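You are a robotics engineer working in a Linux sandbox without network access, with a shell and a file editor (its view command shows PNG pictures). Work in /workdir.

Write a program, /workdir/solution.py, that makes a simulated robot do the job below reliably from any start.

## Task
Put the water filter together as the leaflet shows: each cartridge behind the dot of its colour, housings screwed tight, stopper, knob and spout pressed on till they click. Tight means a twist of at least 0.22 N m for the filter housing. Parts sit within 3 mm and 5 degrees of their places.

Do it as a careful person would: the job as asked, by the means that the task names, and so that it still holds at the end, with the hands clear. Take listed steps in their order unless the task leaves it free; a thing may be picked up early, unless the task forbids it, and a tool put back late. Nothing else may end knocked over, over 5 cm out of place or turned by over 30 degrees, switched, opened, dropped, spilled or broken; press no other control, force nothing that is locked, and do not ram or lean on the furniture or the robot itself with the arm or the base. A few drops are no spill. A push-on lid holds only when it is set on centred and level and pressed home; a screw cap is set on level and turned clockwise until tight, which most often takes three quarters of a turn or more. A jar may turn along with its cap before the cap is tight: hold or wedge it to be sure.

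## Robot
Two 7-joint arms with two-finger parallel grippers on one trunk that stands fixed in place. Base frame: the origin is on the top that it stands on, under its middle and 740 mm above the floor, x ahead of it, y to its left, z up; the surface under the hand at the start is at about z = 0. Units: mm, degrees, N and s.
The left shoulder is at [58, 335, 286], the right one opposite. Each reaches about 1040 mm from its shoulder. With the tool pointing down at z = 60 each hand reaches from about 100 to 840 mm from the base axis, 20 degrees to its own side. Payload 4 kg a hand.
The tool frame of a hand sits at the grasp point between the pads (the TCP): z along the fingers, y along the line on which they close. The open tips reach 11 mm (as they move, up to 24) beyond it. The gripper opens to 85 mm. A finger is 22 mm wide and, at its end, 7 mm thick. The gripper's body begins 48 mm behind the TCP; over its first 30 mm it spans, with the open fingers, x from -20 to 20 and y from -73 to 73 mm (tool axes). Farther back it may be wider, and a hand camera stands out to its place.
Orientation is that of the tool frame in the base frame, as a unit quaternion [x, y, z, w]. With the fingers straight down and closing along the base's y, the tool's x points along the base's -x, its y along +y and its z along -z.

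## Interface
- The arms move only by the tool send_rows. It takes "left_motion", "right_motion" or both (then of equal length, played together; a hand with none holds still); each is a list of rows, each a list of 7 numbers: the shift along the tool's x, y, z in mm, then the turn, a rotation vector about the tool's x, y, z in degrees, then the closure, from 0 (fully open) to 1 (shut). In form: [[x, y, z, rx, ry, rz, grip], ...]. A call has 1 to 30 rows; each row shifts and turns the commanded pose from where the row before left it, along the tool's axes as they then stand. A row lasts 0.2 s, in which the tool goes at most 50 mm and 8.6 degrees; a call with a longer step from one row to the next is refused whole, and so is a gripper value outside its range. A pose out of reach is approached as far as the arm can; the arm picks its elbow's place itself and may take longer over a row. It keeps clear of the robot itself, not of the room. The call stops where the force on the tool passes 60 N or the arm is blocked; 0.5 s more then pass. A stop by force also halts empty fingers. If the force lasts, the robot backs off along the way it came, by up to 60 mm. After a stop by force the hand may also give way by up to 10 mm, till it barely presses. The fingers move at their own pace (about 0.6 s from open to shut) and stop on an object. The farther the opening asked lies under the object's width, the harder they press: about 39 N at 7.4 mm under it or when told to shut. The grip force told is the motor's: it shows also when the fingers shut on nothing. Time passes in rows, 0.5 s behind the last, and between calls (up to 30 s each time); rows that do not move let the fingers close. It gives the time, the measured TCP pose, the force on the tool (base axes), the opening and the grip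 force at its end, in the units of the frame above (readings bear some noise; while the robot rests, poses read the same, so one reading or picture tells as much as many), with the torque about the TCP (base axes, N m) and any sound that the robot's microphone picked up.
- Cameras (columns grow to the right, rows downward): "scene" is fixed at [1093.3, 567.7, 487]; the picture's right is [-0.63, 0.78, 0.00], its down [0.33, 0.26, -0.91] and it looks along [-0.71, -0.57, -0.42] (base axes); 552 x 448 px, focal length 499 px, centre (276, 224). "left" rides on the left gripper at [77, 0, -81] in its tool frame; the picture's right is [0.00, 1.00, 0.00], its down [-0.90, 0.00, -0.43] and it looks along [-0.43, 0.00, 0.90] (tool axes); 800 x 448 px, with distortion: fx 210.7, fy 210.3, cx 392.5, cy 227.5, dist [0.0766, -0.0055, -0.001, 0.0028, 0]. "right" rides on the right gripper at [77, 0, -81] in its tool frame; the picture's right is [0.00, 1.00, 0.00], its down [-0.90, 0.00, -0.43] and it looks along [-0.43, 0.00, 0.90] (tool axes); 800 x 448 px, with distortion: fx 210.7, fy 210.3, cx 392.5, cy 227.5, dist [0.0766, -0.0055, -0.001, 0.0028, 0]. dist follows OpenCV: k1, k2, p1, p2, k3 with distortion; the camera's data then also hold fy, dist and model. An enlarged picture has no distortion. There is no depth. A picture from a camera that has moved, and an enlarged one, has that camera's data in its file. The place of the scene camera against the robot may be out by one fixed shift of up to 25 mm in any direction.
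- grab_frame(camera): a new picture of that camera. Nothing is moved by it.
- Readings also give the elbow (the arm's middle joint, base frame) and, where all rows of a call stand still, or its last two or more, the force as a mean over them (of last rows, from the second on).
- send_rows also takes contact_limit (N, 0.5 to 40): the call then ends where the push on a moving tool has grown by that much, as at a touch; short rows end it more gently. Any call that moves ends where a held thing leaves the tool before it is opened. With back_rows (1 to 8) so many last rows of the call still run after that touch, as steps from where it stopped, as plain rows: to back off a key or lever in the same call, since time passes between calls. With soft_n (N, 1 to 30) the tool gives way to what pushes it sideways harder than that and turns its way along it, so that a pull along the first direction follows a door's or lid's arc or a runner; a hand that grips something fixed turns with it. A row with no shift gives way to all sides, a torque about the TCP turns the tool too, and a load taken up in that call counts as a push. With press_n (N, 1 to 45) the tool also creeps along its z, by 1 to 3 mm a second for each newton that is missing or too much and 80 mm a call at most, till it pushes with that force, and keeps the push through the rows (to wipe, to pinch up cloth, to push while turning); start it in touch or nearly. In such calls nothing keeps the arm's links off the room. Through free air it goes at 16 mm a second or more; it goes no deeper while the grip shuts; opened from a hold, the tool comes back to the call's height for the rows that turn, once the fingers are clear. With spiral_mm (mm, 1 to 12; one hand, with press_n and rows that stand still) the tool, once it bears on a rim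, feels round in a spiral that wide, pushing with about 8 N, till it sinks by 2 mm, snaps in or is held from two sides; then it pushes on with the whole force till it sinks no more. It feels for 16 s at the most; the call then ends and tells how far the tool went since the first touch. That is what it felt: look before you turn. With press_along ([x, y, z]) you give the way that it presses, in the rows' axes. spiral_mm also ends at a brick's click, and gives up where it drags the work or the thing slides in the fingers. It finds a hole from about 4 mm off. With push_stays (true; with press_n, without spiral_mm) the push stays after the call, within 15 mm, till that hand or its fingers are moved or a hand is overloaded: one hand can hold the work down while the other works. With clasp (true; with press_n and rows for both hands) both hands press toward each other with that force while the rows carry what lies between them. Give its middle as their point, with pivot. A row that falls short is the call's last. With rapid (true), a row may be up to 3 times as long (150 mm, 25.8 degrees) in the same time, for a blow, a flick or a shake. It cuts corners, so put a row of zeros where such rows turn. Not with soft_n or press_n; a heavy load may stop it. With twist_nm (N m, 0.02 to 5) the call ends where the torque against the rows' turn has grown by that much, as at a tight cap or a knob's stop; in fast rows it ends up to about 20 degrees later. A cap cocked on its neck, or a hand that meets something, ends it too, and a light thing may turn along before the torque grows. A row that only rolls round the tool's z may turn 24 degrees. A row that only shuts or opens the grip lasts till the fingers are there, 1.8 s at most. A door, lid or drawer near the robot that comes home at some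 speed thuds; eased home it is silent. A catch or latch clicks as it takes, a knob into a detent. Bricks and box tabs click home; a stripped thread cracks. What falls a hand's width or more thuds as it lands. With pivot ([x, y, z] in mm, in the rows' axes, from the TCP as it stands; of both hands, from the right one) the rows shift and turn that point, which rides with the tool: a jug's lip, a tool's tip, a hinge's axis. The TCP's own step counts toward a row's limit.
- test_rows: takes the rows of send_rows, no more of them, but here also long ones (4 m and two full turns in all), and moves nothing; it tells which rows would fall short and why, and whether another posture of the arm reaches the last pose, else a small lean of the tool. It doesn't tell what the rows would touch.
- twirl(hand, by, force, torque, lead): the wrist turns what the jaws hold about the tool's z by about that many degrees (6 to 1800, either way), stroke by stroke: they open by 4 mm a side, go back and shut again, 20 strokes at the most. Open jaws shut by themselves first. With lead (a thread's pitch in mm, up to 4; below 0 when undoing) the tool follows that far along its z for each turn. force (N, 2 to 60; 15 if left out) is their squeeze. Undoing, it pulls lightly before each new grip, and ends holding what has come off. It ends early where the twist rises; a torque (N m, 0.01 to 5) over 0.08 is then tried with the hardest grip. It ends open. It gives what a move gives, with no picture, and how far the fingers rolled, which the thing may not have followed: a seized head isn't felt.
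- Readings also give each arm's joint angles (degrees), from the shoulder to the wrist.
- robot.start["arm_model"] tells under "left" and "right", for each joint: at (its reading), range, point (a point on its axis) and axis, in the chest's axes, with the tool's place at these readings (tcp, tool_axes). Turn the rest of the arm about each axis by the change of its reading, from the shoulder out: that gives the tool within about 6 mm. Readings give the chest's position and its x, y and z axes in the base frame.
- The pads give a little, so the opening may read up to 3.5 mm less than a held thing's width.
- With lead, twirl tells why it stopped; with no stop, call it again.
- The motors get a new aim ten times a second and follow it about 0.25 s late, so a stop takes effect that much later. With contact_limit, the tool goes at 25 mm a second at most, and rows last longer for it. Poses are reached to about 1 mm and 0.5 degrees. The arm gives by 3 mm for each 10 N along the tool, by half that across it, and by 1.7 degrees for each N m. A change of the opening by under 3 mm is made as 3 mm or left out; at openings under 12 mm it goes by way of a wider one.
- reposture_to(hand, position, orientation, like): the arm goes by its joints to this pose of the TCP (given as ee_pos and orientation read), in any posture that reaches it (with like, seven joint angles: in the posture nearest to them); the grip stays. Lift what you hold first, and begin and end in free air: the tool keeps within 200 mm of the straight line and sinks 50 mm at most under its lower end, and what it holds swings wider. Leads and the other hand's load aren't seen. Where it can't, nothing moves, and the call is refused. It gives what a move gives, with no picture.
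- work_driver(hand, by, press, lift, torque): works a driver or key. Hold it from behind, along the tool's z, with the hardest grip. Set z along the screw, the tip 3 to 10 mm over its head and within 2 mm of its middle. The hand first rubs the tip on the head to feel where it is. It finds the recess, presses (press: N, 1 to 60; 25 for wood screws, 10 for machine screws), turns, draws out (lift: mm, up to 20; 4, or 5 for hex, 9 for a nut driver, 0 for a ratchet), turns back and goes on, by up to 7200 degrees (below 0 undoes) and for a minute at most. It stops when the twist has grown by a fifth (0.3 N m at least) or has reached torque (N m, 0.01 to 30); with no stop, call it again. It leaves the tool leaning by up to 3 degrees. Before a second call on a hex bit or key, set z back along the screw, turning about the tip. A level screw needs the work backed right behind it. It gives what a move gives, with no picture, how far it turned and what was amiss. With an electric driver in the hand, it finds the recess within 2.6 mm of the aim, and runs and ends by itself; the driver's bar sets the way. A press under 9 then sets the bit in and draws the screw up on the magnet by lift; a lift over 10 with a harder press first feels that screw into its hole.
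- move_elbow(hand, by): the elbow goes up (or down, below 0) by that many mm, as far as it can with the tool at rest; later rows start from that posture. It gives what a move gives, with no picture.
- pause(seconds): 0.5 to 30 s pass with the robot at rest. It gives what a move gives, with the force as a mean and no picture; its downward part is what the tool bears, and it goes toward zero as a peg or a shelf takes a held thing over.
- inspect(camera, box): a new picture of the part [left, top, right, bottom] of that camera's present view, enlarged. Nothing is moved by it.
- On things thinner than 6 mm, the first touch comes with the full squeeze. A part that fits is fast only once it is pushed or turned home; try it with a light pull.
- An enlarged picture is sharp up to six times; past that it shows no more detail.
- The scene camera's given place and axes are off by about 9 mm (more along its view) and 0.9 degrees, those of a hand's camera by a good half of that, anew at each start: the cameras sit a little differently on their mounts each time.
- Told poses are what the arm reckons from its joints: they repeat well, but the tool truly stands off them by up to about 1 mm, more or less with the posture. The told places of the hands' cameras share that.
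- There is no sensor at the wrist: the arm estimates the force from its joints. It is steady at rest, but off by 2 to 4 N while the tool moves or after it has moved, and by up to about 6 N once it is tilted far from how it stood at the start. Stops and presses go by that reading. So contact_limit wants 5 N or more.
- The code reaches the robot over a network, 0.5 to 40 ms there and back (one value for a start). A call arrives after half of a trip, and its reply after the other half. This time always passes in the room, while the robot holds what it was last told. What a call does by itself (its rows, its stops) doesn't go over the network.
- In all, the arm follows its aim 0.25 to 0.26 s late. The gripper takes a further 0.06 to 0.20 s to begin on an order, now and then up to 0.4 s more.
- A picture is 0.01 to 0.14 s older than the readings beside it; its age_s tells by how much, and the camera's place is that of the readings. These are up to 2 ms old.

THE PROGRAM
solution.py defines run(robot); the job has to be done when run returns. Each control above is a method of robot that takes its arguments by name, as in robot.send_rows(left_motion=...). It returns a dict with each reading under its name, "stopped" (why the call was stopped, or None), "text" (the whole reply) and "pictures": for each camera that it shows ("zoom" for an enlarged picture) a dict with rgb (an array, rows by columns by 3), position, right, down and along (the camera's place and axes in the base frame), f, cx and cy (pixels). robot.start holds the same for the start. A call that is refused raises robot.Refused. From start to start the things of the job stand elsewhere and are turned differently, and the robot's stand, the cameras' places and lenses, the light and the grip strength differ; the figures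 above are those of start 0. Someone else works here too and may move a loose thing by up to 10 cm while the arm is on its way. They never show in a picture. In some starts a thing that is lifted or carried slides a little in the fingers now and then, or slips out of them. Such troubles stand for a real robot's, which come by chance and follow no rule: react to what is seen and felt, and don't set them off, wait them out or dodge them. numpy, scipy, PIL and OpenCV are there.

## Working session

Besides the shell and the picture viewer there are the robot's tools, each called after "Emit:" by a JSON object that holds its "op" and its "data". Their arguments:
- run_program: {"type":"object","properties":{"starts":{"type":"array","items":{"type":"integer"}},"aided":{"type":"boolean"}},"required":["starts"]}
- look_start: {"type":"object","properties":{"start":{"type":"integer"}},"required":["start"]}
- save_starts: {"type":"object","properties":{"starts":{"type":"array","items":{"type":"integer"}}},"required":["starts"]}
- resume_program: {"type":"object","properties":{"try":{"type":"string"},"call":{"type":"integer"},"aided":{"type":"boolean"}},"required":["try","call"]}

Start 0 reads:
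time: 0.0
left_ee_pos: [426.0, 172.2, 358.1]
left_orientation: [0.002, 1.0, 0.0, 0.002]
left_contact_force: [0.0, 0.0, 0.0]
left_moment: [0.0, 0.0, 0.0]
left_gripper_width: 85.2
left_gripper_force: 0.0
left_joint angles: [-18.9, 20.8, -61.0, 82.6, 18.1, 87.0, 138.8]
left_elbow: [194.0, 384.8, 680.8]
right_ee_pos: [434.6, -150.9, 279.8]
right_orientation: [0.001, 1.0, 0.0, 0.0]
right_contact_force: [0.0, 0.0, 0.0]
right_moment: [0.0, 0.0, 0.0]
right_gripper_width: 85.2
right_gripper_force: 0.0
right_joint angles: [-2.4, 20.5, -38.8, 91.4, 13.3, 72.7, 141.4]
right_elbow: [202.9, -343.1, 681.0]
chest position: [0.0, 0.1, 285.8]
chest axes: [[1.0, -0.0004, 0.0], [0.0004, 1.0, 0.0], [0.0, 0.0, 1.0]]
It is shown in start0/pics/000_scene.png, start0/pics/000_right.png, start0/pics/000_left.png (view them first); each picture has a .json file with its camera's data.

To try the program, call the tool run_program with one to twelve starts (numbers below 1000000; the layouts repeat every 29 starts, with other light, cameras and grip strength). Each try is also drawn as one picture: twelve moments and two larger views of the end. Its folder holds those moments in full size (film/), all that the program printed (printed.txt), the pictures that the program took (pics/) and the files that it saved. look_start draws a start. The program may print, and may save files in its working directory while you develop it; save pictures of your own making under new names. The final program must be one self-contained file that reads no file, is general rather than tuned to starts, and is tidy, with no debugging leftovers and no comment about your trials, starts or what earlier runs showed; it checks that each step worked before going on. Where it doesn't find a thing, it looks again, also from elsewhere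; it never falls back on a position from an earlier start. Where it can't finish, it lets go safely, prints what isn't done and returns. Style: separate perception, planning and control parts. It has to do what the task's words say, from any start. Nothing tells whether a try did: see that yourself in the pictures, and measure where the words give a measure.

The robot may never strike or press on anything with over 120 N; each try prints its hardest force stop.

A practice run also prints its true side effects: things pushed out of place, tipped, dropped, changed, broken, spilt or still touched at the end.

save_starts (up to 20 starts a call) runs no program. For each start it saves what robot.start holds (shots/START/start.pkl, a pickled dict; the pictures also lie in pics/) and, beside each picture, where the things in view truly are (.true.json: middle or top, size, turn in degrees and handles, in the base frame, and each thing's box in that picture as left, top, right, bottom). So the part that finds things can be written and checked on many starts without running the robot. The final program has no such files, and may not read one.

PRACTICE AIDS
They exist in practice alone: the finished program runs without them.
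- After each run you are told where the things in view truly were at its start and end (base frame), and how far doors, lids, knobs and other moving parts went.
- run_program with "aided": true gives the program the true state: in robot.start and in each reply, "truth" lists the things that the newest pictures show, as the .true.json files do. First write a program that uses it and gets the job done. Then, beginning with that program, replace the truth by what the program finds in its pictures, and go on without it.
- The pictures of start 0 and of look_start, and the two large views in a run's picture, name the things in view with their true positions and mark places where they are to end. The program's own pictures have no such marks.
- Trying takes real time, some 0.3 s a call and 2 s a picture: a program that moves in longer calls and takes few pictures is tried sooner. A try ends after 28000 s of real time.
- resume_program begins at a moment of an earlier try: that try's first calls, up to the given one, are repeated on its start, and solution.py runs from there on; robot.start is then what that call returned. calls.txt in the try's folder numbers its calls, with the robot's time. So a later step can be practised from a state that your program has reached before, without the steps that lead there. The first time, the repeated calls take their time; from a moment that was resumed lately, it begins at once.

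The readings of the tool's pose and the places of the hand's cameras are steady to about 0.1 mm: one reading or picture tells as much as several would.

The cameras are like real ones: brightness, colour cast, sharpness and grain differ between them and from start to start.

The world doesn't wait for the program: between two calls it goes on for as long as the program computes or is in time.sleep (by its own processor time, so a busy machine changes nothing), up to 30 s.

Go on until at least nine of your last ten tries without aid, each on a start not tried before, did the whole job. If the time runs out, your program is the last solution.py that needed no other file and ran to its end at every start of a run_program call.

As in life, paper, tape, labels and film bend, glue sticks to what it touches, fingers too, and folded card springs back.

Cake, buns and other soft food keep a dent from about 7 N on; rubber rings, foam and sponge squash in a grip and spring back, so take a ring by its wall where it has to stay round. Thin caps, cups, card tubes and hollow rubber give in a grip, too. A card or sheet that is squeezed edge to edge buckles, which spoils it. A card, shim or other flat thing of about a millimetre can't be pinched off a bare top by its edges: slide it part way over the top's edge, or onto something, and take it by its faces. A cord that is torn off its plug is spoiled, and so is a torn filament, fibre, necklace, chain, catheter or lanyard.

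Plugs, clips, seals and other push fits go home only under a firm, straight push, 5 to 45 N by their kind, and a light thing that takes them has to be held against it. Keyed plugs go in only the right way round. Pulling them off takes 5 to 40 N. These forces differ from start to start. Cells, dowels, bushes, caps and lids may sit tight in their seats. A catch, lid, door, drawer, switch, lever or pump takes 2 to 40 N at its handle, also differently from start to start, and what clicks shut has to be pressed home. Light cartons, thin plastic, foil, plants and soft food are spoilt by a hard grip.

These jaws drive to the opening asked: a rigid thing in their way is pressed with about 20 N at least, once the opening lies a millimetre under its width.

```bash
cd /workdir; ls -laR . | head -50; cat start0/pics/*.json; nproc; free -g; python3 -c "import cv2, scipy, numpy; print(cv2.__version__, scipy.__version__, numpy.__version__)"
```

```text
.:
total 16
drwxr-xr-x  4 agent agent 4096 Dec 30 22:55 .
drwxr-xr-x 22 root  root  4096 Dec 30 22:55 ..
drwxr-xr-x  2 agent agent 4096 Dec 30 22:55 pics
drwxr-xr-x  3 agent agent 4096 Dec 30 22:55 start0

./pics:
total 8
drwxr-xr-x 2 agent agent 4096 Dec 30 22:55 .
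drwxr-xr-x 4 agent agent 4096 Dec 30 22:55 ..

./start0:
total 12
drwxr-xr-x 3 agent agent 4096 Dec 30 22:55 .
drwxr-xr-x 4 agent agent 4096 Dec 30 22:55 ..
drwxr-xr-x 2 agent agent 4096 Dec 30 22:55 pics

./start0/pics:
total 1368
drwxr-xr-x 2 agent agent   4096 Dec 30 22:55 .
drwxr-xr-x 3 agent agent   4096 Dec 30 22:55 ..
-rw-r--r-- 1 agent agent    271 Jan  1  1970 000_left.json
-rw-r--r-- 1 agent agent 440881 Jan  1  1970 000_left.png
-rw-r--r-- 1 agent agent    272 Jan  1  1970 000_right.json
-rw-r--r-- 1 agent agent 565278 Jan  1  1970 000_right.png
-rw-r--r-- 1 agent agent    196 Jan  1  1970 000_scene.json
-rw-r--r-- 1 agent agent 366024 Jan  1  1970 000_scene.png
{"position": [349.3, 172.0, 440.2], "right": [0.0044, 1.0, 0.0001], "down": [0.9008, -0.0041, 0.4342], "along": [0.4342, -0.0018, -0.9008], "f": 210.7, "cx": 392.5, "cy": 227.5, "fy": 210.3, "dist": [0.0766, -0.0055, -0.001, 0.0028, 0], "model": "radial", "age_s": 0.023}{"position": [357.8, -150.5, 361.9], "right": [0.0028, 1.0, 0.0003], "down": [0.9019, -0.0026, 0.4318], "along": [0.4318, -0.0009, -0.9019], "f": 210.7, "cx": 392.5, "cy": 227.5, "fy": 210.3, "dist": [0.0766, -0.0055, -0.001, 0.0028, 0], "model": "radial", "age_s": 0.029}{"position": [1093.3, 567.7, 487.0], "right": [-0.6262, 0.7797, 0.0], "down": [0.3289, 0.2641, -0.9067], "along": [-0.7069, -0.5678, -0.4218], "f": 498.8, "cx": 276.0, "cy": 224.0, "age_s": 0.027}2
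               total        used        free      shared  buff/cache   available
Mem:               3           0           3           0           0           3
Swap:              0           0           0
4.12.0 1.16.1 2.3.5
```

View /workdir/start0/pics/000_scene.png

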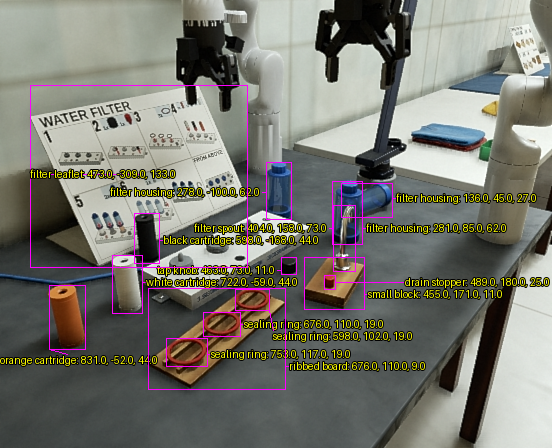

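View /workdir/start0/pics/000_right.png

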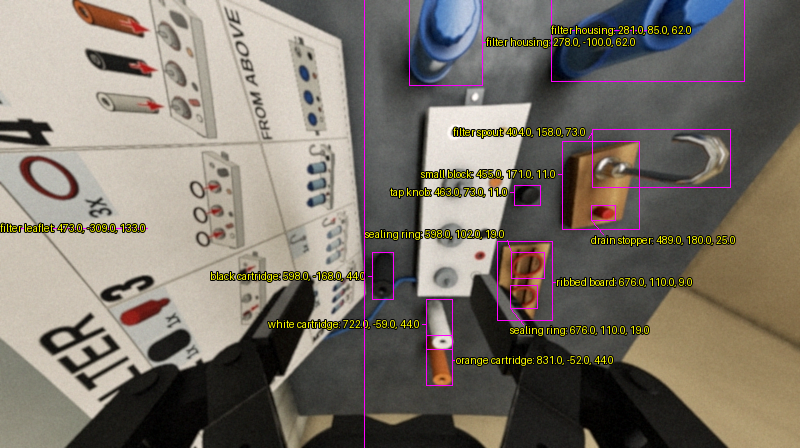

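View /workdir/start0/pics/000_left.png

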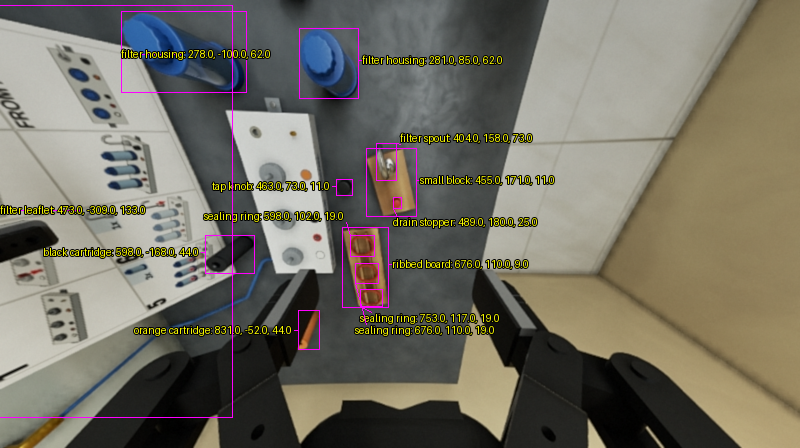

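Emit:
{"op": "save_starts", "data": {"starts": [0,1,2,3,4,5,6,7,8,9,10,11,12,13,14,15,16,17,18,19]}}

```text
shots/0: start.pkl, pics/000_scene.true.json, pics/000_right.true.json, pics/000_left.true.json
shots/1: start.pkl, pics/000_scene.true.json, pics/000_right.true.json, pics/000_left.true.json
shots/2: start.pkl, pics/000_scene.true.json, pics/000_right.true.json, pics/000_left.true.json
shots/3: start.pkl, pics/000_scene.true.json, pics/000_right.true.json, pics/000_left.true.json
shots/4: start.pkl, pics/000_scene.true.json, pics/000_right.true.json, pics/000_left.true.json
shots/5: start.pkl, pics/000_scene.true.json, pics/000_right.true.json, pics/000_left.true.json
shots/6: start.pkl, pics/000_scene.true.json, pics/000_right.true.json, pics/000_left.true.json
shots/7: start.pkl, pics/000_scene.true.json, pics/000_right.true.json, pics/000_left.true.json
shots/8: start.pkl, pics/000_scene.true.json, pics/000_right.true.json, pics/000_left.true.json
shots/9: start.pkl, pics/000_scene.true.json, pics/000_right.true.json, pics/000_left.true.json
shots/10: start.pkl, pics/000_scene.true.json, pics/000_right.true.json, pics/000_left.true.json
shots/11: start.pkl, pics/000_scene.true.json, pics/000_right.true.json, pics/000_left.true.json
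shots/12: start.pkl, pics/000_scene.true.json, pics/000_right.true.json, pics/000_left.true.json
shots/13: start.pkl, pics/000_scene.true.json, pics/000_right.true.json, pics/000_left.true.json
shots/14: start.pkl, pics/000_scene.true.json, pics/000_right.true.json, pics/000_left.true.json
shots/15: start.pkl, pics/000_scene.true.json, pics/000_right.true.json, pics/000_left.true.json
shots/16: start.pkl, pics/000_scene.true.json, pics/000_right.true.json, pics/000_left.true.json
shots/17: start.pkl, pics/000_scene.true.json, pics/000_right.true.json, pics/000_left.true.json
shots/18: start.pkl, pics/000_scene.true.json, pics/000_right.true.json, pics/000_left.true.json
shots/19: start.pkl, pics/000_scene.true.json, pics/000_right.true.json, pics/000_left.true.json
```

Emit:
{"op": "look_start", "data": {"start": 1}}

```text
time: 0.0
left_ee_pos: [420.9, 184.5, 361.8]
left_orientation: [0.001, 1.0, 0.0, 0.0]
left_contact_force: [0.0, 0.0, 0.0]
left_moment: [0.0, 0.0, 0.0]
left_gripper_width: 85.1
left_gripper_force: 0.2
left_joint angles: [-3.8, 12.9, -32.8, 83.9, 7.0, 85.2, 151.1]
left_elbow: [150.0, 341.8, 697.1]
right_ee_pos: [414.3, -198.8, 356.1]
right_orientation: [0.001, 1.0, 0.0, 0.0]
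right_contact_force: [0.0, 0.0, 0.0]
right_moment: [0.0, 0.0, 0.0]
right_gripper_width: 85.1
right_gripper_force: 0.0
right_joint angles: [-6.1, 11.3, -32.5, 86.8, 6.1, 83.7, 153.3]
right_elbow: [138.1, -344.9, 699.0]
chest position: [-0.0, 0.0, 285.9]
chest axes: [[1.0, 0.0, 0.0], [0.0, 1.0, 0.0], [0.0, 0.0, 1.0]]
pictures: runs/002_start1/pics/000_scene.png, runs/002_start1/pics/000_right.png, runs/002_start1/pics/000_left.png
```

```bash
cd /workdir; ls -R shots/0 runs; cat shots/0/pics/000_scene.true.json; echo; python3 -c "
import pickle
s=pickle.load(open('shots/0/start.pkl','rb'))
for k,v in s.items():
    if k=='pictures':
        for c,p in v.items(): print(c,{a:(b if a!='rgb' else b.shape) for a,b in p.items()})
    else: print(k,':',v)
"
```

```text
runs:
002_start1

runs/002_start1:
pics

runs/002_start1/pics:
000_left.json
000_left.png
000_right.json
000_right.png
000_scene.json
000_scene.png

shots/0:
pics
start.pkl

shots/0/pics:
000_left.json
000_left.png
000_left.true.json
000_right.json
000_right.png
000_right.true.json
000_scene.json
000_scene.png
000_scene.true.json
{"time_s": 0.0, "things": [{"name": "sealing ring", "centre": [753.0, 117.0, 19.0], "size": [56.0, 56.0, 4.0], "yaw": -175.0, "tilt": 0, "foot_top_z": [17.0, 21.0], "box": [166, 338, 207, 366]}, {"name": "white cartridge", "centre": [722.0, -59.0, 44.0], "size": [36.0, 34.0, 88.0], "yaw": -173.0, "tilt": 0, "foot_top_z": [0.0, 88.0], "box": [112, 255, 142, 313]}, {"name": "sealing ring", "centre": [676.0, 110.0, 19.0], "size": [56.0, 56.0, 4.0], "yaw": -175.0, "tilt": 0, "foot_top_z": [17.0, 21.0], "box": [203, 312, 240, 336]}, {"name": "black cartridge", "centre": [598.0, -168.0, 44.0], "size": [36.0, 34.0, 88.0], "yaw": 3.0, "tilt": 0, "foot_top_z": [0.0, 88.0], "box": [134, 213, 159,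 263]}, {"name": "sealing ring", "centre": [598.0, 102.0, 19.0], "size": [56.0, 56.0, 4.0], "yaw": -175.0, "tilt": 0, "foot_top_z": [17.0, 21.0], "box": [235, 289, 269, 310]}, {"name": "orange cartridge", "centre": [831.0, -52.0, 44.0], "size": [36.0, 34.0, 88.0], "yaw": 169.0, "tilt": 0, "foot_top_z": [0.0, 88.0], "box": [49, 285, 85, 349]}, {"name": "filter housing", "centre": [281.0, 85.0, 62.0], "size": [57.0, 57.0, 124.0], "yaw": -175.0, "tilt": 0, "foot_top_z": [0.0, 124.0], "box": [332, 181, 362, 244]}, {"name": "filter housing", "centre": [278.0, -100.0, 62.0], "size": [57.0, 57.0, 124.0], "yaw": 168.0, "tilt": 0, "foot_top_z": [0.0, 124.0], "box": [266, 162, 291, 219]}, {"name": "filter housing", "centre": [136.0, 45.0, 27.0], "size": [57.0, 57.0, 124.0], "yaw": -14.0, "tilt": 91, "foot_top_z": [-2.0, 57.0], "box": [341, 183, 392, 217]}, {"name": "filter spout", "centre": [404.0, 158.0, 73.0], "size": [66.0, 32.0, 124.0], "yaw": -165.0, "tilt": 0, "foot_top_z": [11.0, 135.0], "box": [333, 205, 355, 271]}, {"name": "drain stopper", "centre": [489.0, 180.0, 25.0], "size": [18.0, 18.0, 29.0], "yaw": -165.0, "tilt": 0, "foot_top_z": [11.0, 40.0], "box": [324, 275, 335, 289]}, {"name": "tap knob", "centre": [463.0, 73.0, 11.0], "size": [29.0, 29.0, 21.0], "yaw": -66.0, "tilt": 0, "foot_top_z": [0.0, 21.0], "box": [281, 257, 296, 274]}, {"name": "filter leaflet", "centre": [473.0, -309.0, 133.0], "size": [420.0, 193.0, 265.0], "yaw": -180.0, "tilt": 0, "foot_top_z": [0.0, 265.0], "box": [30, 85, 247, 267]}, {"name": "small block", "centre": [455.0, 171.0, 11.0], "size": [120.0, 70.0, 22.0], "yaw": -165.0, "tilt": 0, "foot_top_z": [0.0, 22.0], "box": [304, 257, 364, 309]}, {"name": "ribbed board", "centre": [676.0, 110.0, 9.0], "size": [230.0, 80.0, 17.0], "yaw": -175.0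, "tilt": 0, "foot_top_z": [0.0, 17.0], "box": [148, 288, 285, 389]}]}
stopped : None
text : time: 0.0
left_ee_pos: [426.0, 172.2, 358.1]
left_orientation: [0.002, 1.0, 0.0, 0.002]
left_contact_force: [0.0, 0.0, 0.0]
left_moment: [0.0, 0.0, 0.0]
left_gripper_width: 85.2
left_gripper_force: 0.0
left_joint angles: [-18.9, 20.8, -61.0, 82.6, 18.1, 87.0, 138.8]
left_elbow: [194.0, 384.8, 680.8]
right_ee_pos: [434.6, -150.9, 279.8]
right_orientation: [0.001, 1.0, 0.0, 0.0]
right_contact_force: [0.0, 0.0, 0.0]
right_moment: [0.0, 0.0, 0.0]
right_gripper_width: 85.2
right_gripper_force: 0.0
right_joint angles: [-2.4, 20.5, -38.8, 91.4, 13.3, 72.7, 141.4]
right_elbow: [202.9, -343.1, 681.0]
chest position: [0.0, 0.1, 285.8]
chest axes: [[1.0, -0.0004, 0.0], [0.0004, 1.0, 0.0], [0.0, 0.0, 1.0]]
time : 0.0
left_ee_pos : [426.0, 172.2, 358.1]
left_orientation : [0.002, 1.0, 0.0, 0.002]
left_contact_force : [0.0, 0.0, 0.0]
left_moment : [0.0, 0.0, 0.0]
left_gripper_width : 85.2
left_gripper_force : 0.0
left_joint angles : [-18.9, 20.8, -61.0, 82.6, 18.1, 87.0, 138.8]
left_elbow : [194.0, 384.8, 680.8]
right_ee_pos : [434.6, -150.9, 279.8]
right_orientation : [0.001, 1.0, 0.0, 0.0]
right_contact_force : [0.0, 0.0, 0.0]
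right_moment : [0.0, 0.0, 0.0]
right_gripper_width : 85.2
right_gripper_force : 0.0
right_joint angles : [-2.4, 20.5, -38.8, 91.4, 13.3, 72.7, 141.4]
right_elbow : [202.9, -343.1, 681.0]
chest position : [0.0, 0.1, 285.8]
chest axes : [[1.0, -0.0004, 0.0], [0.0004, 1.0, 0.0], [0.0, 0.0, 1.0]]
scene {'position': array([1093.3,  567.7,  487. ]), 'right': array([-0.6262,  0.7797,  0.    ]), 'down': array([ 0.3289,  0.2641, -0.9067]), 'along': array([-0.7069, -0.5678, -0.4218]), 'f': 498.8, 'cx': 276.0, 'cy': 224.0, 'age_s': 0.027, 'rgb': (448, 552, 3)}
right {'position': array([ 357.8, -150.5,  361.9]), 'right': array([2.8e-03, 1.0e+00, 3.0e-04]), 'down': array([ 0.9019, -0.0026,  0.4318]), 'along': array([ 4.318e-01, -9.000e-04, -9.019e-01]), 'f': 210.7, 'cx': 392.5, 'cy': 227.5, 'fy': 210.3, 'dist': array([ 0.0766, -0.0055, -0.001 ,  0.0028,  0.    ]), 'model': 'radial', 'age_s': 0.029, 'rgb': (448, 800, 3)}
left {'position': array([349.3, 172. , 440.2]), 'right': array([4.4e-03, 1.0e+00, 1.0e-04]), 'down': array([ 0.9008, -0.0041,  0.4342]), 'along': array([ 0.4342, -0.0018, -0.9008]), 'f': 210.7, 'cx': 392.5, 'cy': 227.5, 'fy': 210.3, 'dist': array([ 0.0766, -0.0055, -0.001 ,  0.0028,  0.    ]), 'model': 'radial', 'age_s': 0.023, 'rgb': (448, 800, 3)}
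arm_model : {'left': {'at': [-18.91, 20.77, -60.95, 82.56, 18.15, 87.01, 138.83], 'range': [[-175.0, 175.0], [-126.0, 126.0], [-175.0, 175.0], [2.0, 145.0], [-175.0, 175.0], [-117.0, 117.0], [-175.0, 175.0]], 'point': [[60.0, 330.0, -128.3], [58.3, 335.1, 0.0], [126.8, 365.3, 196.7], [193.4, 384.8, 395.4], [345.8, 242.8, 387.1], [425.2, 172.8, 381.8], [425.5, 172.5, 214.4]], 'axis': [[0.0, 0.0, -1.0], [-0.324, 0.9461, 0.0], [0.3354, 0.1149, 0.935], [0.616, 0.7242, -0.31], [0.7502, -0.6594, -0.0496], [0.6602, 0.7511, 0.0012], [0.0027, -0.0008, -1.0]], 'slides': [False, False, False, False, False, False, False], 'tcp': [425.9, 172.4, 72.3], 'tool_axes': [[-1.0, 0.0026, -0.0027], [0.0026, 1.0, -0.0008], [0.0027, -0.0008, -1.0]]}, 'right': {'at': [-2.44, 20.53, -38.78, 91.45, 13.32, 72.73, 141.42], 'range': [[-175.0, 175.0], [-126.0, 126.0], [-175.0, 175.0], [2.0, 145.0], [-175.0, 175.0], [-117.0, 117.0], [-175.0, 175.0]], 'point': [[60.0, -330.0, -128.3], [59.8, -335.4, 0.0], [133.2, -344.9, 197.0], [203.4, -342.9, 395.5], [355.6, -213.8, 335.0], [434.6, -150.6, 303.5], [434.5, -150.5, 136.0]], 'axis': [[0.0, 0.0, 1.0], [0.0425, 0.9991, 0.0], [-0.3505, 0.0149, -0.9365], [-0.5529, 0.8038, 0.2197], [-0.7469, -0.5949, 0.297], [-0.6231, 0.7821, -0.0003], [-0.0002, 0.0003, 1.0]], 'slides': [False, False, False, False, False, False, False], 'tcp': [434.5, -150.5, -6.0], 'tool_axes': [[-1.0, 0.0007, -0.0002], [0.0007, 1.0, -0.0003], [0.0002, -0.0003, -1.0]]}}
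```

View /workdir/runs/002_start1/pics/000_scene.png

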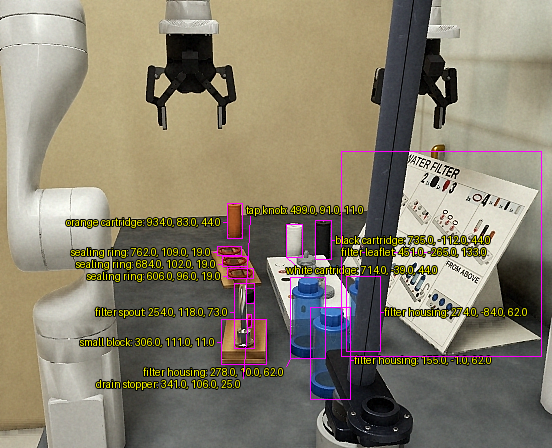

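Emit:
{"op": "save_starts", "data": {"starts": [20,21,22,23,24,25,26,27,28]}}

```text
shots/20: start.pkl, pics/000_scene.true.json, pics/000_right.true.json, pics/000_left.true.json
shots/21: start.pkl, pics/000_scene.true.json, pics/000_right.true.json, pics/000_left.true.json
shots/22: start.pkl, pics/000_scene.true.json, pics/000_right.true.json, pics/000_left.true.json
shots/23: start.pkl, pics/000_scene.true.json, pics/000_right.true.json, pics/000_left.true.json
shots/24: start.pkl, pics/000_scene.true.json, pics/000_right.true.json, pics/000_left.true.json
shots/25: start.pkl, pics/000_scene.true.json, pics/000_right.true.json, pics/000_left.true.json
shots/26: start.pkl, pics/000_scene.true.json, pics/000_right.true.json, pics/000_left.true.json
shots/27: start.pkl, pics/000_scene.true.json, pics/000_right.true.json, pics/000_left.true.json
shots/28: start.pkl, pics/000_scene.true.json, pics/000_right.true.json, pics/000_left.true.json
```

```bash
cd /workdir; mkdir -p dev; cat > dev/layouts.py <<'E'
import json,glob,pickle,numpy as np,cv2
from PIL import Image
def things(s):
    out={}
    for c in ['scene','left','right']:
        for t in json.load(open(f'shots/{s}/pics/000_{c}.true.json'))['things']:
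            out[(t['name'],tuple(t['centre']))]=t
    return list(out.values())
if __name__=='__main__':
  for s in range(29):
    st=pickle.load(open(f'shots/{s}/start.pkl','rb'))
    print('==',s,'scene',st['pictures']['scene']['position'],st['pictures']['scene']['f'],'L',st['left_ee_pos'],'R',st['right_ee_pos'],'chest',st['chest position'])
    for t in sorted(things(s),key=lambda t:t['name']):
        print('   ',t['name'],t['centre'],t['size'],t['yaw'],t['tilt'],t['foot_top_z'], {k:v for k,v in t.items() if k not in('name','centre','size','yaw','tilt','foot_top_z','box')} or '')
E
python3 dev/layouts.py > dev/layouts.txt; head -85 dev/layouts.txt; grep == dev/layouts.txt; grep -v == dev/layouts.txt | awk -F'[][]' '{split($1,a," "); print $1,$4}' | sort | uniq -c
```

```text
== 0 scene [1093.3  567.7  487. ] 498.8 L [426.0, 172.2, 358.1] R [434.6, -150.9, 279.8] chest [0.0, 0.1, 285.8]
    black cartridge [598.0, -168.0, 44.0] [36.0, 34.0, 88.0] 3.0 0 [0.0, 88.0] 
    drain stopper [489.0, 180.0, 25.0] [18.0, 18.0, 29.0] -165.0 0 [11.0, 40.0] 
    filter housing [281.0, 85.0, 62.0] [57.0, 57.0, 124.0] -175.0 0 [0.0, 124.0] 
    filter housing [278.0, -100.0, 62.0] [57.0, 57.0, 124.0] 168.0 0 [0.0, 124.0] 
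    filter housing [136.0, 45.0, 27.0] [57.0, 57.0, 124.0] -14.0 91 [-2.0, 57.0] 
    filter leaflet [473.0, -309.0, 133.0] [420.0, 193.0, 265.0] -180.0 0 [0.0, 265.0] 
    filter spout [404.0, 158.0, 73.0] [66.0, 32.0, 124.0] -165.0 0 [11.0, 135.0] 
    orange cartridge [831.0, -52.0, 44.0] [36.0, 34.0, 88.0] 169.0 0 [0.0, 88.0] 
    ribbed board [676.0, 110.0, 9.0] [230.0, 80.0, 17.0] -175.0 0 [0.0, 17.0] 
    sealing ring [753.0, 117.0, 19.0] [56.0, 56.0, 4.0] -175.0 0 [17.0, 21.0] 
    sealing ring [676.0, 110.0, 19.0] [56.0, 56.0, 4.0] -175.0 0 [17.0, 21.0] 
    sealing ring [598.0, 102.0, 19.0] [56.0, 56.0, 4.0] -175.0 0 [17.0, 21.0] 
    small block [455.0, 171.0, 11.0] [120.0, 70.0, 22.0] -165.0 0 [0.0, 22.0] 
    tap knob [463.0, 73.0, 11.0] [29.0, 29.0, 21.0] -66.0 0 [0.0, 21.0] 
    white cartridge [722.0, -59.0, 44.0] [36.0, 34.0, 88.0] -173.0 0 [0.0, 88.0] 
== 1 scene [-630.9  183.3  480.6] 615.4 L [420.9, 184.5, 361.8] R [414.3, -198.8, 356.1] chest [-0.0, 0.0, 285.9]
    black cartridge [735.0, -112.0, 44.0] [36.0, 34.0, 88.0] 8.0 0 [0.0, 88.0] 
    drain stopper [341.0, 106.0, 25.0] [18.0, 18.0, 29.0] 173.0 0 [11.0, 40.0] 
    filter housing [278.0, 10.0, 62.0] [57.0, 57.0, 124.0] 164.0 0 [0.0, 124.0] 
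    filter housing [274.0, -84.0, 62.0] [57.0, 57.0, 124.0] 175.0 0 [0.0, 124.0] 
    filter housing [155.0, -1.0, 62.0] [57.0, 57.0, 124.0] -148.0 0 [0.0, 124.0] 
    filter leaflet [451.0, -265.0, 133.0] [420.0, 193.0, 265.0] -170.0 0 [0.0, 265.0] 
    filter spout [254.0, 118.0, 73.0] [66.0, 32.0, 124.0] 173.0 0 [11.0, 135.0] 
    orange cartridge [934.0, 83.0, 44.0] [36.0, 34.0, 88.0] -131.0 0 [0.0, 88.0] 
    sealing ring [762.0, 109.0, 19.0] [56.0, 56.0, 4.0] -175.0 0 [17.0, 21.0] 
    sealing ring [684.0, 102.0, 19.0] [56.0, 56.0, 4.0] -175.0 0 [17.0, 21.0] 
    sealing ring [606.0, 96.0, 19.0] [56.0, 56.0, 4.0] -175.0 0 [17.0, 21.0] 
    small block [306.0, 111.0, 11.0] [120.0, 70.0, 22.0] 173.0 0 [0.0, 22.0] 
    tap knob [499.0, 91.0, 11.0] [29.0, 29.0, 21.0] 54.0 0 [0.0, 21.0] 
    white cartridge [714.0, -39.0, 44.0] [36.0, 34.0, 88.0] -172.0 0 [0.0, 88.0] 
== 2 scene [-350.8  272.5  465.3] 578.8 L [411.3, 205.5, 265.9] R [438.9, -140.1, 325.6] chest [-0.2, -0.1, 285.8]
    black cartridge [740.0, -94.0, 44.0] [36.0, 34.0, 88.0] -162.0 0 [0.0, 88.0] 
    drain stopper [420.0, 217.0, 25.0] [18.0, 18.0, 29.0] -142.0 0 [11.0, 40.0] 
    filter housing [256.0, 45.0, 62.0] [57.0, 57.0, 124.0] 177.0 0 [0.0, 124.0] 
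    filter housing [265.0, -92.0, 62.0] [57.0, 57.0, 124.0] -167.0 0 [0.0, 124.0] 
    filter housing [139.0, -56.0, 27.0] [57.0, 57.0, 124.0] -78.0 91 [-2.0, 57.0] 
    filter leaflet [448.0, -263.0, 133.0] [420.0, 193.0, 265.0] -179.0 0 [0.0, 265.0] 
    filter spout [352.0, 163.0, 73.0] [66.0, 32.0, 124.0] -142.0 0 [11.0, 135.0] 
    orange cartridge [893.0, -47.0, 44.0] [36.0, 34.0, 88.0] 1.0 0 [0.0, 88.0] 
    ribbed board [658.0, 169.0, 9.0] [230.0, 80.0, 17.0] 160.0 0 [0.0, 17.0] 
    sealing ring [731.0, 142.0, 19.0] [56.0, 56.0, 4.0] 160.0 0 [17.0, 21.0] 
    sealing ring [658.0, 169.0, 19.0] [56.0, 56.0, 4.0] 160.0 0 [17.0, 21.0] 
    sealing ring [584.0, 196.0, 19.0] [56.0, 56.0, 4.0] 160.0 0 [17.0, 21.0] 
    small block [393.0, 196.0, 11.0] [120.0, 70.0, 22.0] -142.0 0 [0.0, 22.0] 
    tap knob [495.0, 133.0, 11.0] [29.0, 29.0, 21.0] 170.0 0 [0.0, 21.0] 
    white cartridge [737.0, 19.0, 44.0] [36.0, 34.0, 88.0] 142.0 0 [0.0, 88.0] 
== 3 scene [-616.8    9.5  404.3] 474.0 L [421.6, 463.7, 366.5] R [373.5, 46.2, 269.6] chest [-0.0, 0.0, 285.9]
    black cartridge [589.0, 262.0, 44.0] [36.0, 34.0, 88.0] 54.0 0 [0.0, 88.0] 
    drain stopper [209.0, 130.0, 25.0] [18.0, 18.0, 29.0] -168.0 0 [11.0, 40.0] 
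    filter housing [113.0, -24.0, 62.0] [57.0, 57.0, 124.0] -133.0 0 [0.0, 124.0] 
    filter housing [229.0, -60.0, 62.0] [57.0, 57.0, 124.0] -130.0 0 [0.0, 124.0] 
    filter housing [116.0, -172.0, 27.0] [57.0, 57.0, 124.0] -98.0 91 [-2.0, 57.0] 
    filter leaflet [437.0, -132.0, 133.0] [420.0, 193.0, 265.0] -129.0 0 [0.0, 265.0] 
    filter spout [124.0, 112.0, 73.0] [66.0, 32.0, 124.0] -168.0 0 [11.0, 135.0] 
    orange cartridge [578.0, 429.0, 44.0] [36.0, 34.0, 88.0] 126.0 0 [0.0, 88.0] 
    ribbed board [391.0, 351.0, 9.0] [230.0, 80.0, 17.0] -118.0 0 [0.0, 17.0] 
    sealing ring [428.0, 420.0, 19.0] [56.0, 56.0, 4.0] -118.0 0 [17.0, 21.0] 
    sealing ring [391.0, 351.0, 19.0] [56.0, 56.0, 4.0] -118.0 0 [17.0, 21.0] 
    sealing ring [355.0, 283.0, 19.0] [56.0, 56.0, 4.0] -118.0 0 [17.0, 21.0] 
    small block [174.0, 123.0, 11.0] [120.0, 70.0, 22.0] -168.0 0 [0.0, 22.0] 
    tap knob [285.0, 200.0, 11.0] [29.0, 29.0, 21.0] -136.0 0 [0.0, 21.0] 
    white cartridge [530.0, 323.0, 44.0] [36.0, 34.0, 88.0] 69.0 0 [0.0, 88.0] 
== 4 scene [-449.4  267.   380.5] 615.4 L [398.3, 228.5, 301.6] R [423.5, -179.0, 329.6] chest [0.1, 0.1, 285.8]
    black cartridge [745.0, -129.0, 44.0] [36.0, 34.0, 88.0] -174.0 0 [0.0, 88.0] 
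    drain stopper [406.0, 90.0, 25.0] [18.0, 18.0, 29.0] 162.0 0 [11.0, 40.0] 
    filter housing [238.0, 25.0, 27.0] [57.0, 57.0, 124.0] -155.0 91 [-2.0, 57.0] 
    filter housing [240.0, -58.0, 27.0] [57.0, 57.0, 124.0] 53.0 91 [-2.0, 57.0] 
    filter housing [73.0, -127.0, 27.0] [57.0, 57.0, 124.0] 174.0 91 [-2.0, 57.0] 
    filter leaflet [519.0, -301.0, 133.0] [420.0, 193.0, 265.0] 179.0 0 [0.0, 265.0] 
    filter spout [323.0, 117.0, 73.0] [66.0, 32.0, 124.0] 162.0 0 [11.0, 135.0] 
    orange cartridge [844.0, -145.0, 44.0] [36.0, 34.0, 88.0] -27.0 0 [0.0, 88.0] 
    ribbed board [693.0, 134.0, 9.0] [230.0, 80.0, 17.0] 156.0 0 [0.0, 17.0] 
    sealing ring [764.0, 103.0, 19.0] [56.0, 56.0, 4.0] 156.0 0 [17.0, 21.0] 
    sealing ring [693.0, 134.0, 19.0] [56.0, 56.0, 4.0] 156.0 0 [17.0, 21.0] 
    sealing ring [621.0, 165.0, 19.0] [56.0, 56.0, 4.0] 156.0 0 [17.0, 21.0] 
    small block [373.0, 101.0, 11.0] [120.0, 70.0, 22.0] 162.0 0 [0.0, 22.0] 
    tap knob [495.0, 91.0, 11.0] [29.0, 29.0, 21.0] 8.0 0 [0.0, 21.0] 
    white cartridge [718.0, -42.0, 44.0] [36.0, 34.0, 88.0] 176.0 0 [0.0, 88.0] 
== 5 scene [  -2.    53.7 1110.2] 561.2 L [461.3, 421.5, 354.9] R [375.9, -19.9, 274.6] chest [-0.0, -0.1, 285.7]
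    black cartridge [355.0, 338.0, 44.0] [36.0, 34.0, 88.0] 167.0 0 [0.0, 88.0] 
    drain stopper [139.0, 8.0, 25.0] [18.0, 18.0, 29.0] -113.0 0 [11.0, 40.0] 
    filter housing [224.0, -179.0, 62.0] [57.0, 57.0, 124.0] -67.0 0 [0.0, 124.0] 
    filter housing [365.0, -139.0, 27.0] [57.0, 57.0, 124.0] -128.0 91 [-2.0, 57.0] 
    filter housing [322.0, -291.0, 27.0] [57.0, 57.0, 124.0] 97.0 91 [-2.0, 57.0] 
== 0 scene [1093.3  567.7  487. ] 498.8 L [426.0, 172.2, 358.1] R [434.6, -150.9, 279.8] chest [0.0, 0.1, 285.8]
== 1 scene [-630.9  183.3  480.6] 615.4 L [420.9, 184.5, 361.8] R [414.3, -198.8, 356.1] chest [-0.0, 0.0, 285.9]
== 2 scene [-350.8  272.5  465.3] 578.8 L [411.3, 205.5, 265.9] R [438.9, -140.1, 325.6] chest [-0.2, -0.1, 285.8]
== 3 scene [-616.8    9.5  404.3] 474.0 L [421.6, 463.7, 366.5] R [373.5, 46.2, 269.6] chest [-0.0, 0.0, 285.9]
== 4 scene [-449.4  267.   380.5] 615.4 L [398.3, 228.5, 301.6] R [423.5, -179.0, 329.6] chest [0.1, 0.1, 285.8]
== 5 scene [  -2.    53.7 1110.2] 561.2 L [461.3, 421.5, 354.9] R [375.9, -19.9, 274.6] chest [-0.0, -0.1, 285.7]
== 6 scene [976.4 790.8 459.9] 516.8 L [411.3, 207.5, 268.6] R [444.8, -117.2, 325.3] chest [-0.2, 0.0, 286.0]
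== 7 scene [ 75.3 789.8 427.6] 461.5 L [393.8, 237.9, 341.5] R [442.6, -122.4, 282.5] chest [0.0, 0.1, 285.9]
== 8 scene [-299.3  344.9  536.1] 615.4 L [426.0, 173.9, 290.0] R [437.8, -140.5, 300.7] chest [0.1, -0.1, 285.8]
== 9 scene [-677.2 1067.1  805.9] 615.4 L [479.8, 255.5, 289.2] R [432.4, -156.8, 299.8] chest [-0.1, 0.2, 285.7]
== 10 scene [-52.9 774.9 548.9] 452.7 L [453.9, 298.4, 330.1] R [442.9, -123.5, 293.6] chest [0.1, 0.1, 285.7]
== 11 scene [1102.6  637.4  388.8] 528.9 L [460.4, 289.3, 349.7] R [418.1, -191.3, 345.0] chest [-0.0, 0.0, 285.6]
== 12 scene [-255.   143.7  424. ] 545.9 L [421.9, 182.4, 350.0] R [430.5, -162.0, 292.3] chest [-0.2, -0.1, 285.9]
== 13 scene [ -99.2  122.6 1001.4] 502.7 L [428.3, 167.0, 350.7] R [427.6, -169.8, 296.2] chest [-0.1, 0.2, 285.9]
== 14 scene [ 715.2  255.6 1089.3] 424.2 L [463.3, 284.1, 282.5] R [430.6, -160.5, 275.5] chest [0.1, -0.1, 285.9]
== 15 scene [980.4 696.6 505.9] 551.1 L [399.8, 227.0, 369.3] R [434.6, -150.4, 359.8] chest [0.2, 0.0, 285.8]
== 16 scene [758.7 238.6 958.3] 443.0 L [413.6, 201.0, 334.7] R [426.5, -171.2, 317.1] chest [-0.0, -0.0, 285.9]
== 17 scene [-433.8 -176.3  503.1] 566.0 L [426.3, 617.7, 300.7] R [370.6, 65.7, 291.0] chest [0.0, 0.2, 285.7]
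== 18 scene [1098.6  671.8  418.3] 525.1 L [384.0, 252.2, 354.5] R [441.6, -127.2, 302.6] chest [-0.0, -0.1, 285.8]
== 19 scene [-610.9   61.7  440.1] 470.5 L [448.9, 477.0, 314.2] R [375.7, 12.6, 348.3] chest [0.0, -0.2, 285.9]
== 20 scene [925.2 698.2 477.8] 473.1 L [484.1, 247.9, 321.7] R [439.3, -135.3, 345.0] chest [-0.1, -0.0, 285.9]
== 21 scene [-543.8   71.1  540.6] 476.2 L [428.4, 457.0, 313.2] R [374.9, 23.7, 368.8] chest [0.2, -0.1, 285.7]
== 22 scene [-398.  -764.2  505.8] 453.2 L [455.6, 60.3, 369.3] R [402.1, -365.1, 310.2] chest [0.1, 0.1, 285.8]
== 23 scene [1028.9  692.7  518.2] 479.8 L [491.3, 232.6, 285.1] R [428.9, -166.4, 318.3] chest [0.0, 0.0, 285.8]
== 24 scene [ -5.8 799.2 409.5] 550.9 L [422.0, 183.1, 267.4] R [441.3, -129.1, 297.0] chest [-0.1, -0.1, 285.8]
== 25 scene [-568.2 -234.7  354.2] 507.8 L [414.1, 558.8, 277.1] R [368.2, 75.3, 298.5] chest [0.1, -0.0, 285.8]
== 26 scene [-278.6  302.8  487.8] 572.1 L [464.5, 282.1, 369.3] R [444.7, -117.2, 265.2] chest [-0.0, -0.1, 286.0]
== 27 scene [ 629.   253.5 1037.3] 453.9 L [476.5, 261.9, 333.7] R [432.3, -156.7, 328.7] chest [-0.0, 0.0, 285.8]
== 28 scene [-583.6  133.9  489.8] 450.3 L [419.5, 447.3, 320.2] R [374.0, 40.2, 280.4] chest [0.0, -0.1, 285.7]
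     29     black cartridge  36.0, 34.0, 88.0
     29     drain stopper  18.0, 18.0, 29.0
     87     filter housing  57.0, 57.0, 124.0
     29     filter leaflet  420.0, 193.0, 265.0
     29     filter spout  66.0, 32.0, 124.0
     29     orange cartridge  36.0, 34.0, 88.0
     25     ribbed board  230.0, 80.0, 17.0
     86     sealing ring  56.0, 56.0, 4.0
     28     small block  120.0, 70.0, 22.0
     29     tap knob  29.0, 29.0, 21.0
     29     white cartridge  36.0, 34.0, 88.0
```

```bash
cd /workdir; cat > dev/mont.py <<'E'
import sys,cv2,numpy as np
def mont(files,out,cols,scale=1.0,labels=None):
    ims=[cv2.imread(f) if isinstance(f,str) else f for f in files]
    ims=[cv2.resize(i,None,fx=scale,fy=scale,interpolation=cv2.INTER_AREA if scale<1 else cv2.INTER_CUBIC) for i in ims]
    h=max(i.shape[0] for i in ims);w=max(i.shape[1] for i in ims)
    rows=(len(ims)+cols-1)//cols
    M=np.zeros((rows*h,cols*w,3),np.uint8)
    for k,i in enumerate(ims):
        r,c=divmod(k,cols);M[r*h:r*h+i.shape[0],c*w:c*w+i.shape[1]]=i
        l=labels[k] if labels else (files[k][-28:] if isinstance(files[k],str) else str(k))
        cv2.putText(M,str(l),(c*w+4,r*h+16),0,0.5,(0,255,255),1,cv2.LINE_AA)
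    cv2.imwrite(out,M)
if __name__=='__main__':
    mont(sys.argv[4:],sys.argv[1],int(sys.argv[2]),float(sys.argv[3]))
E
python3 dev/mont.py dev/m.png 4 0.9 $(for s in 0 1 2 3 4 5 6 7 8 9 10 11; do echo shots/$s/pics/000_scene.png; done); python3 dev/mont.py dev/m2.png 3 0.8 $(for s in 0 1 2 3 4 5 6 7 8 9 10 11; do echo shots/$s/pics/000_right.png; done)
```

```text
(no output)
```

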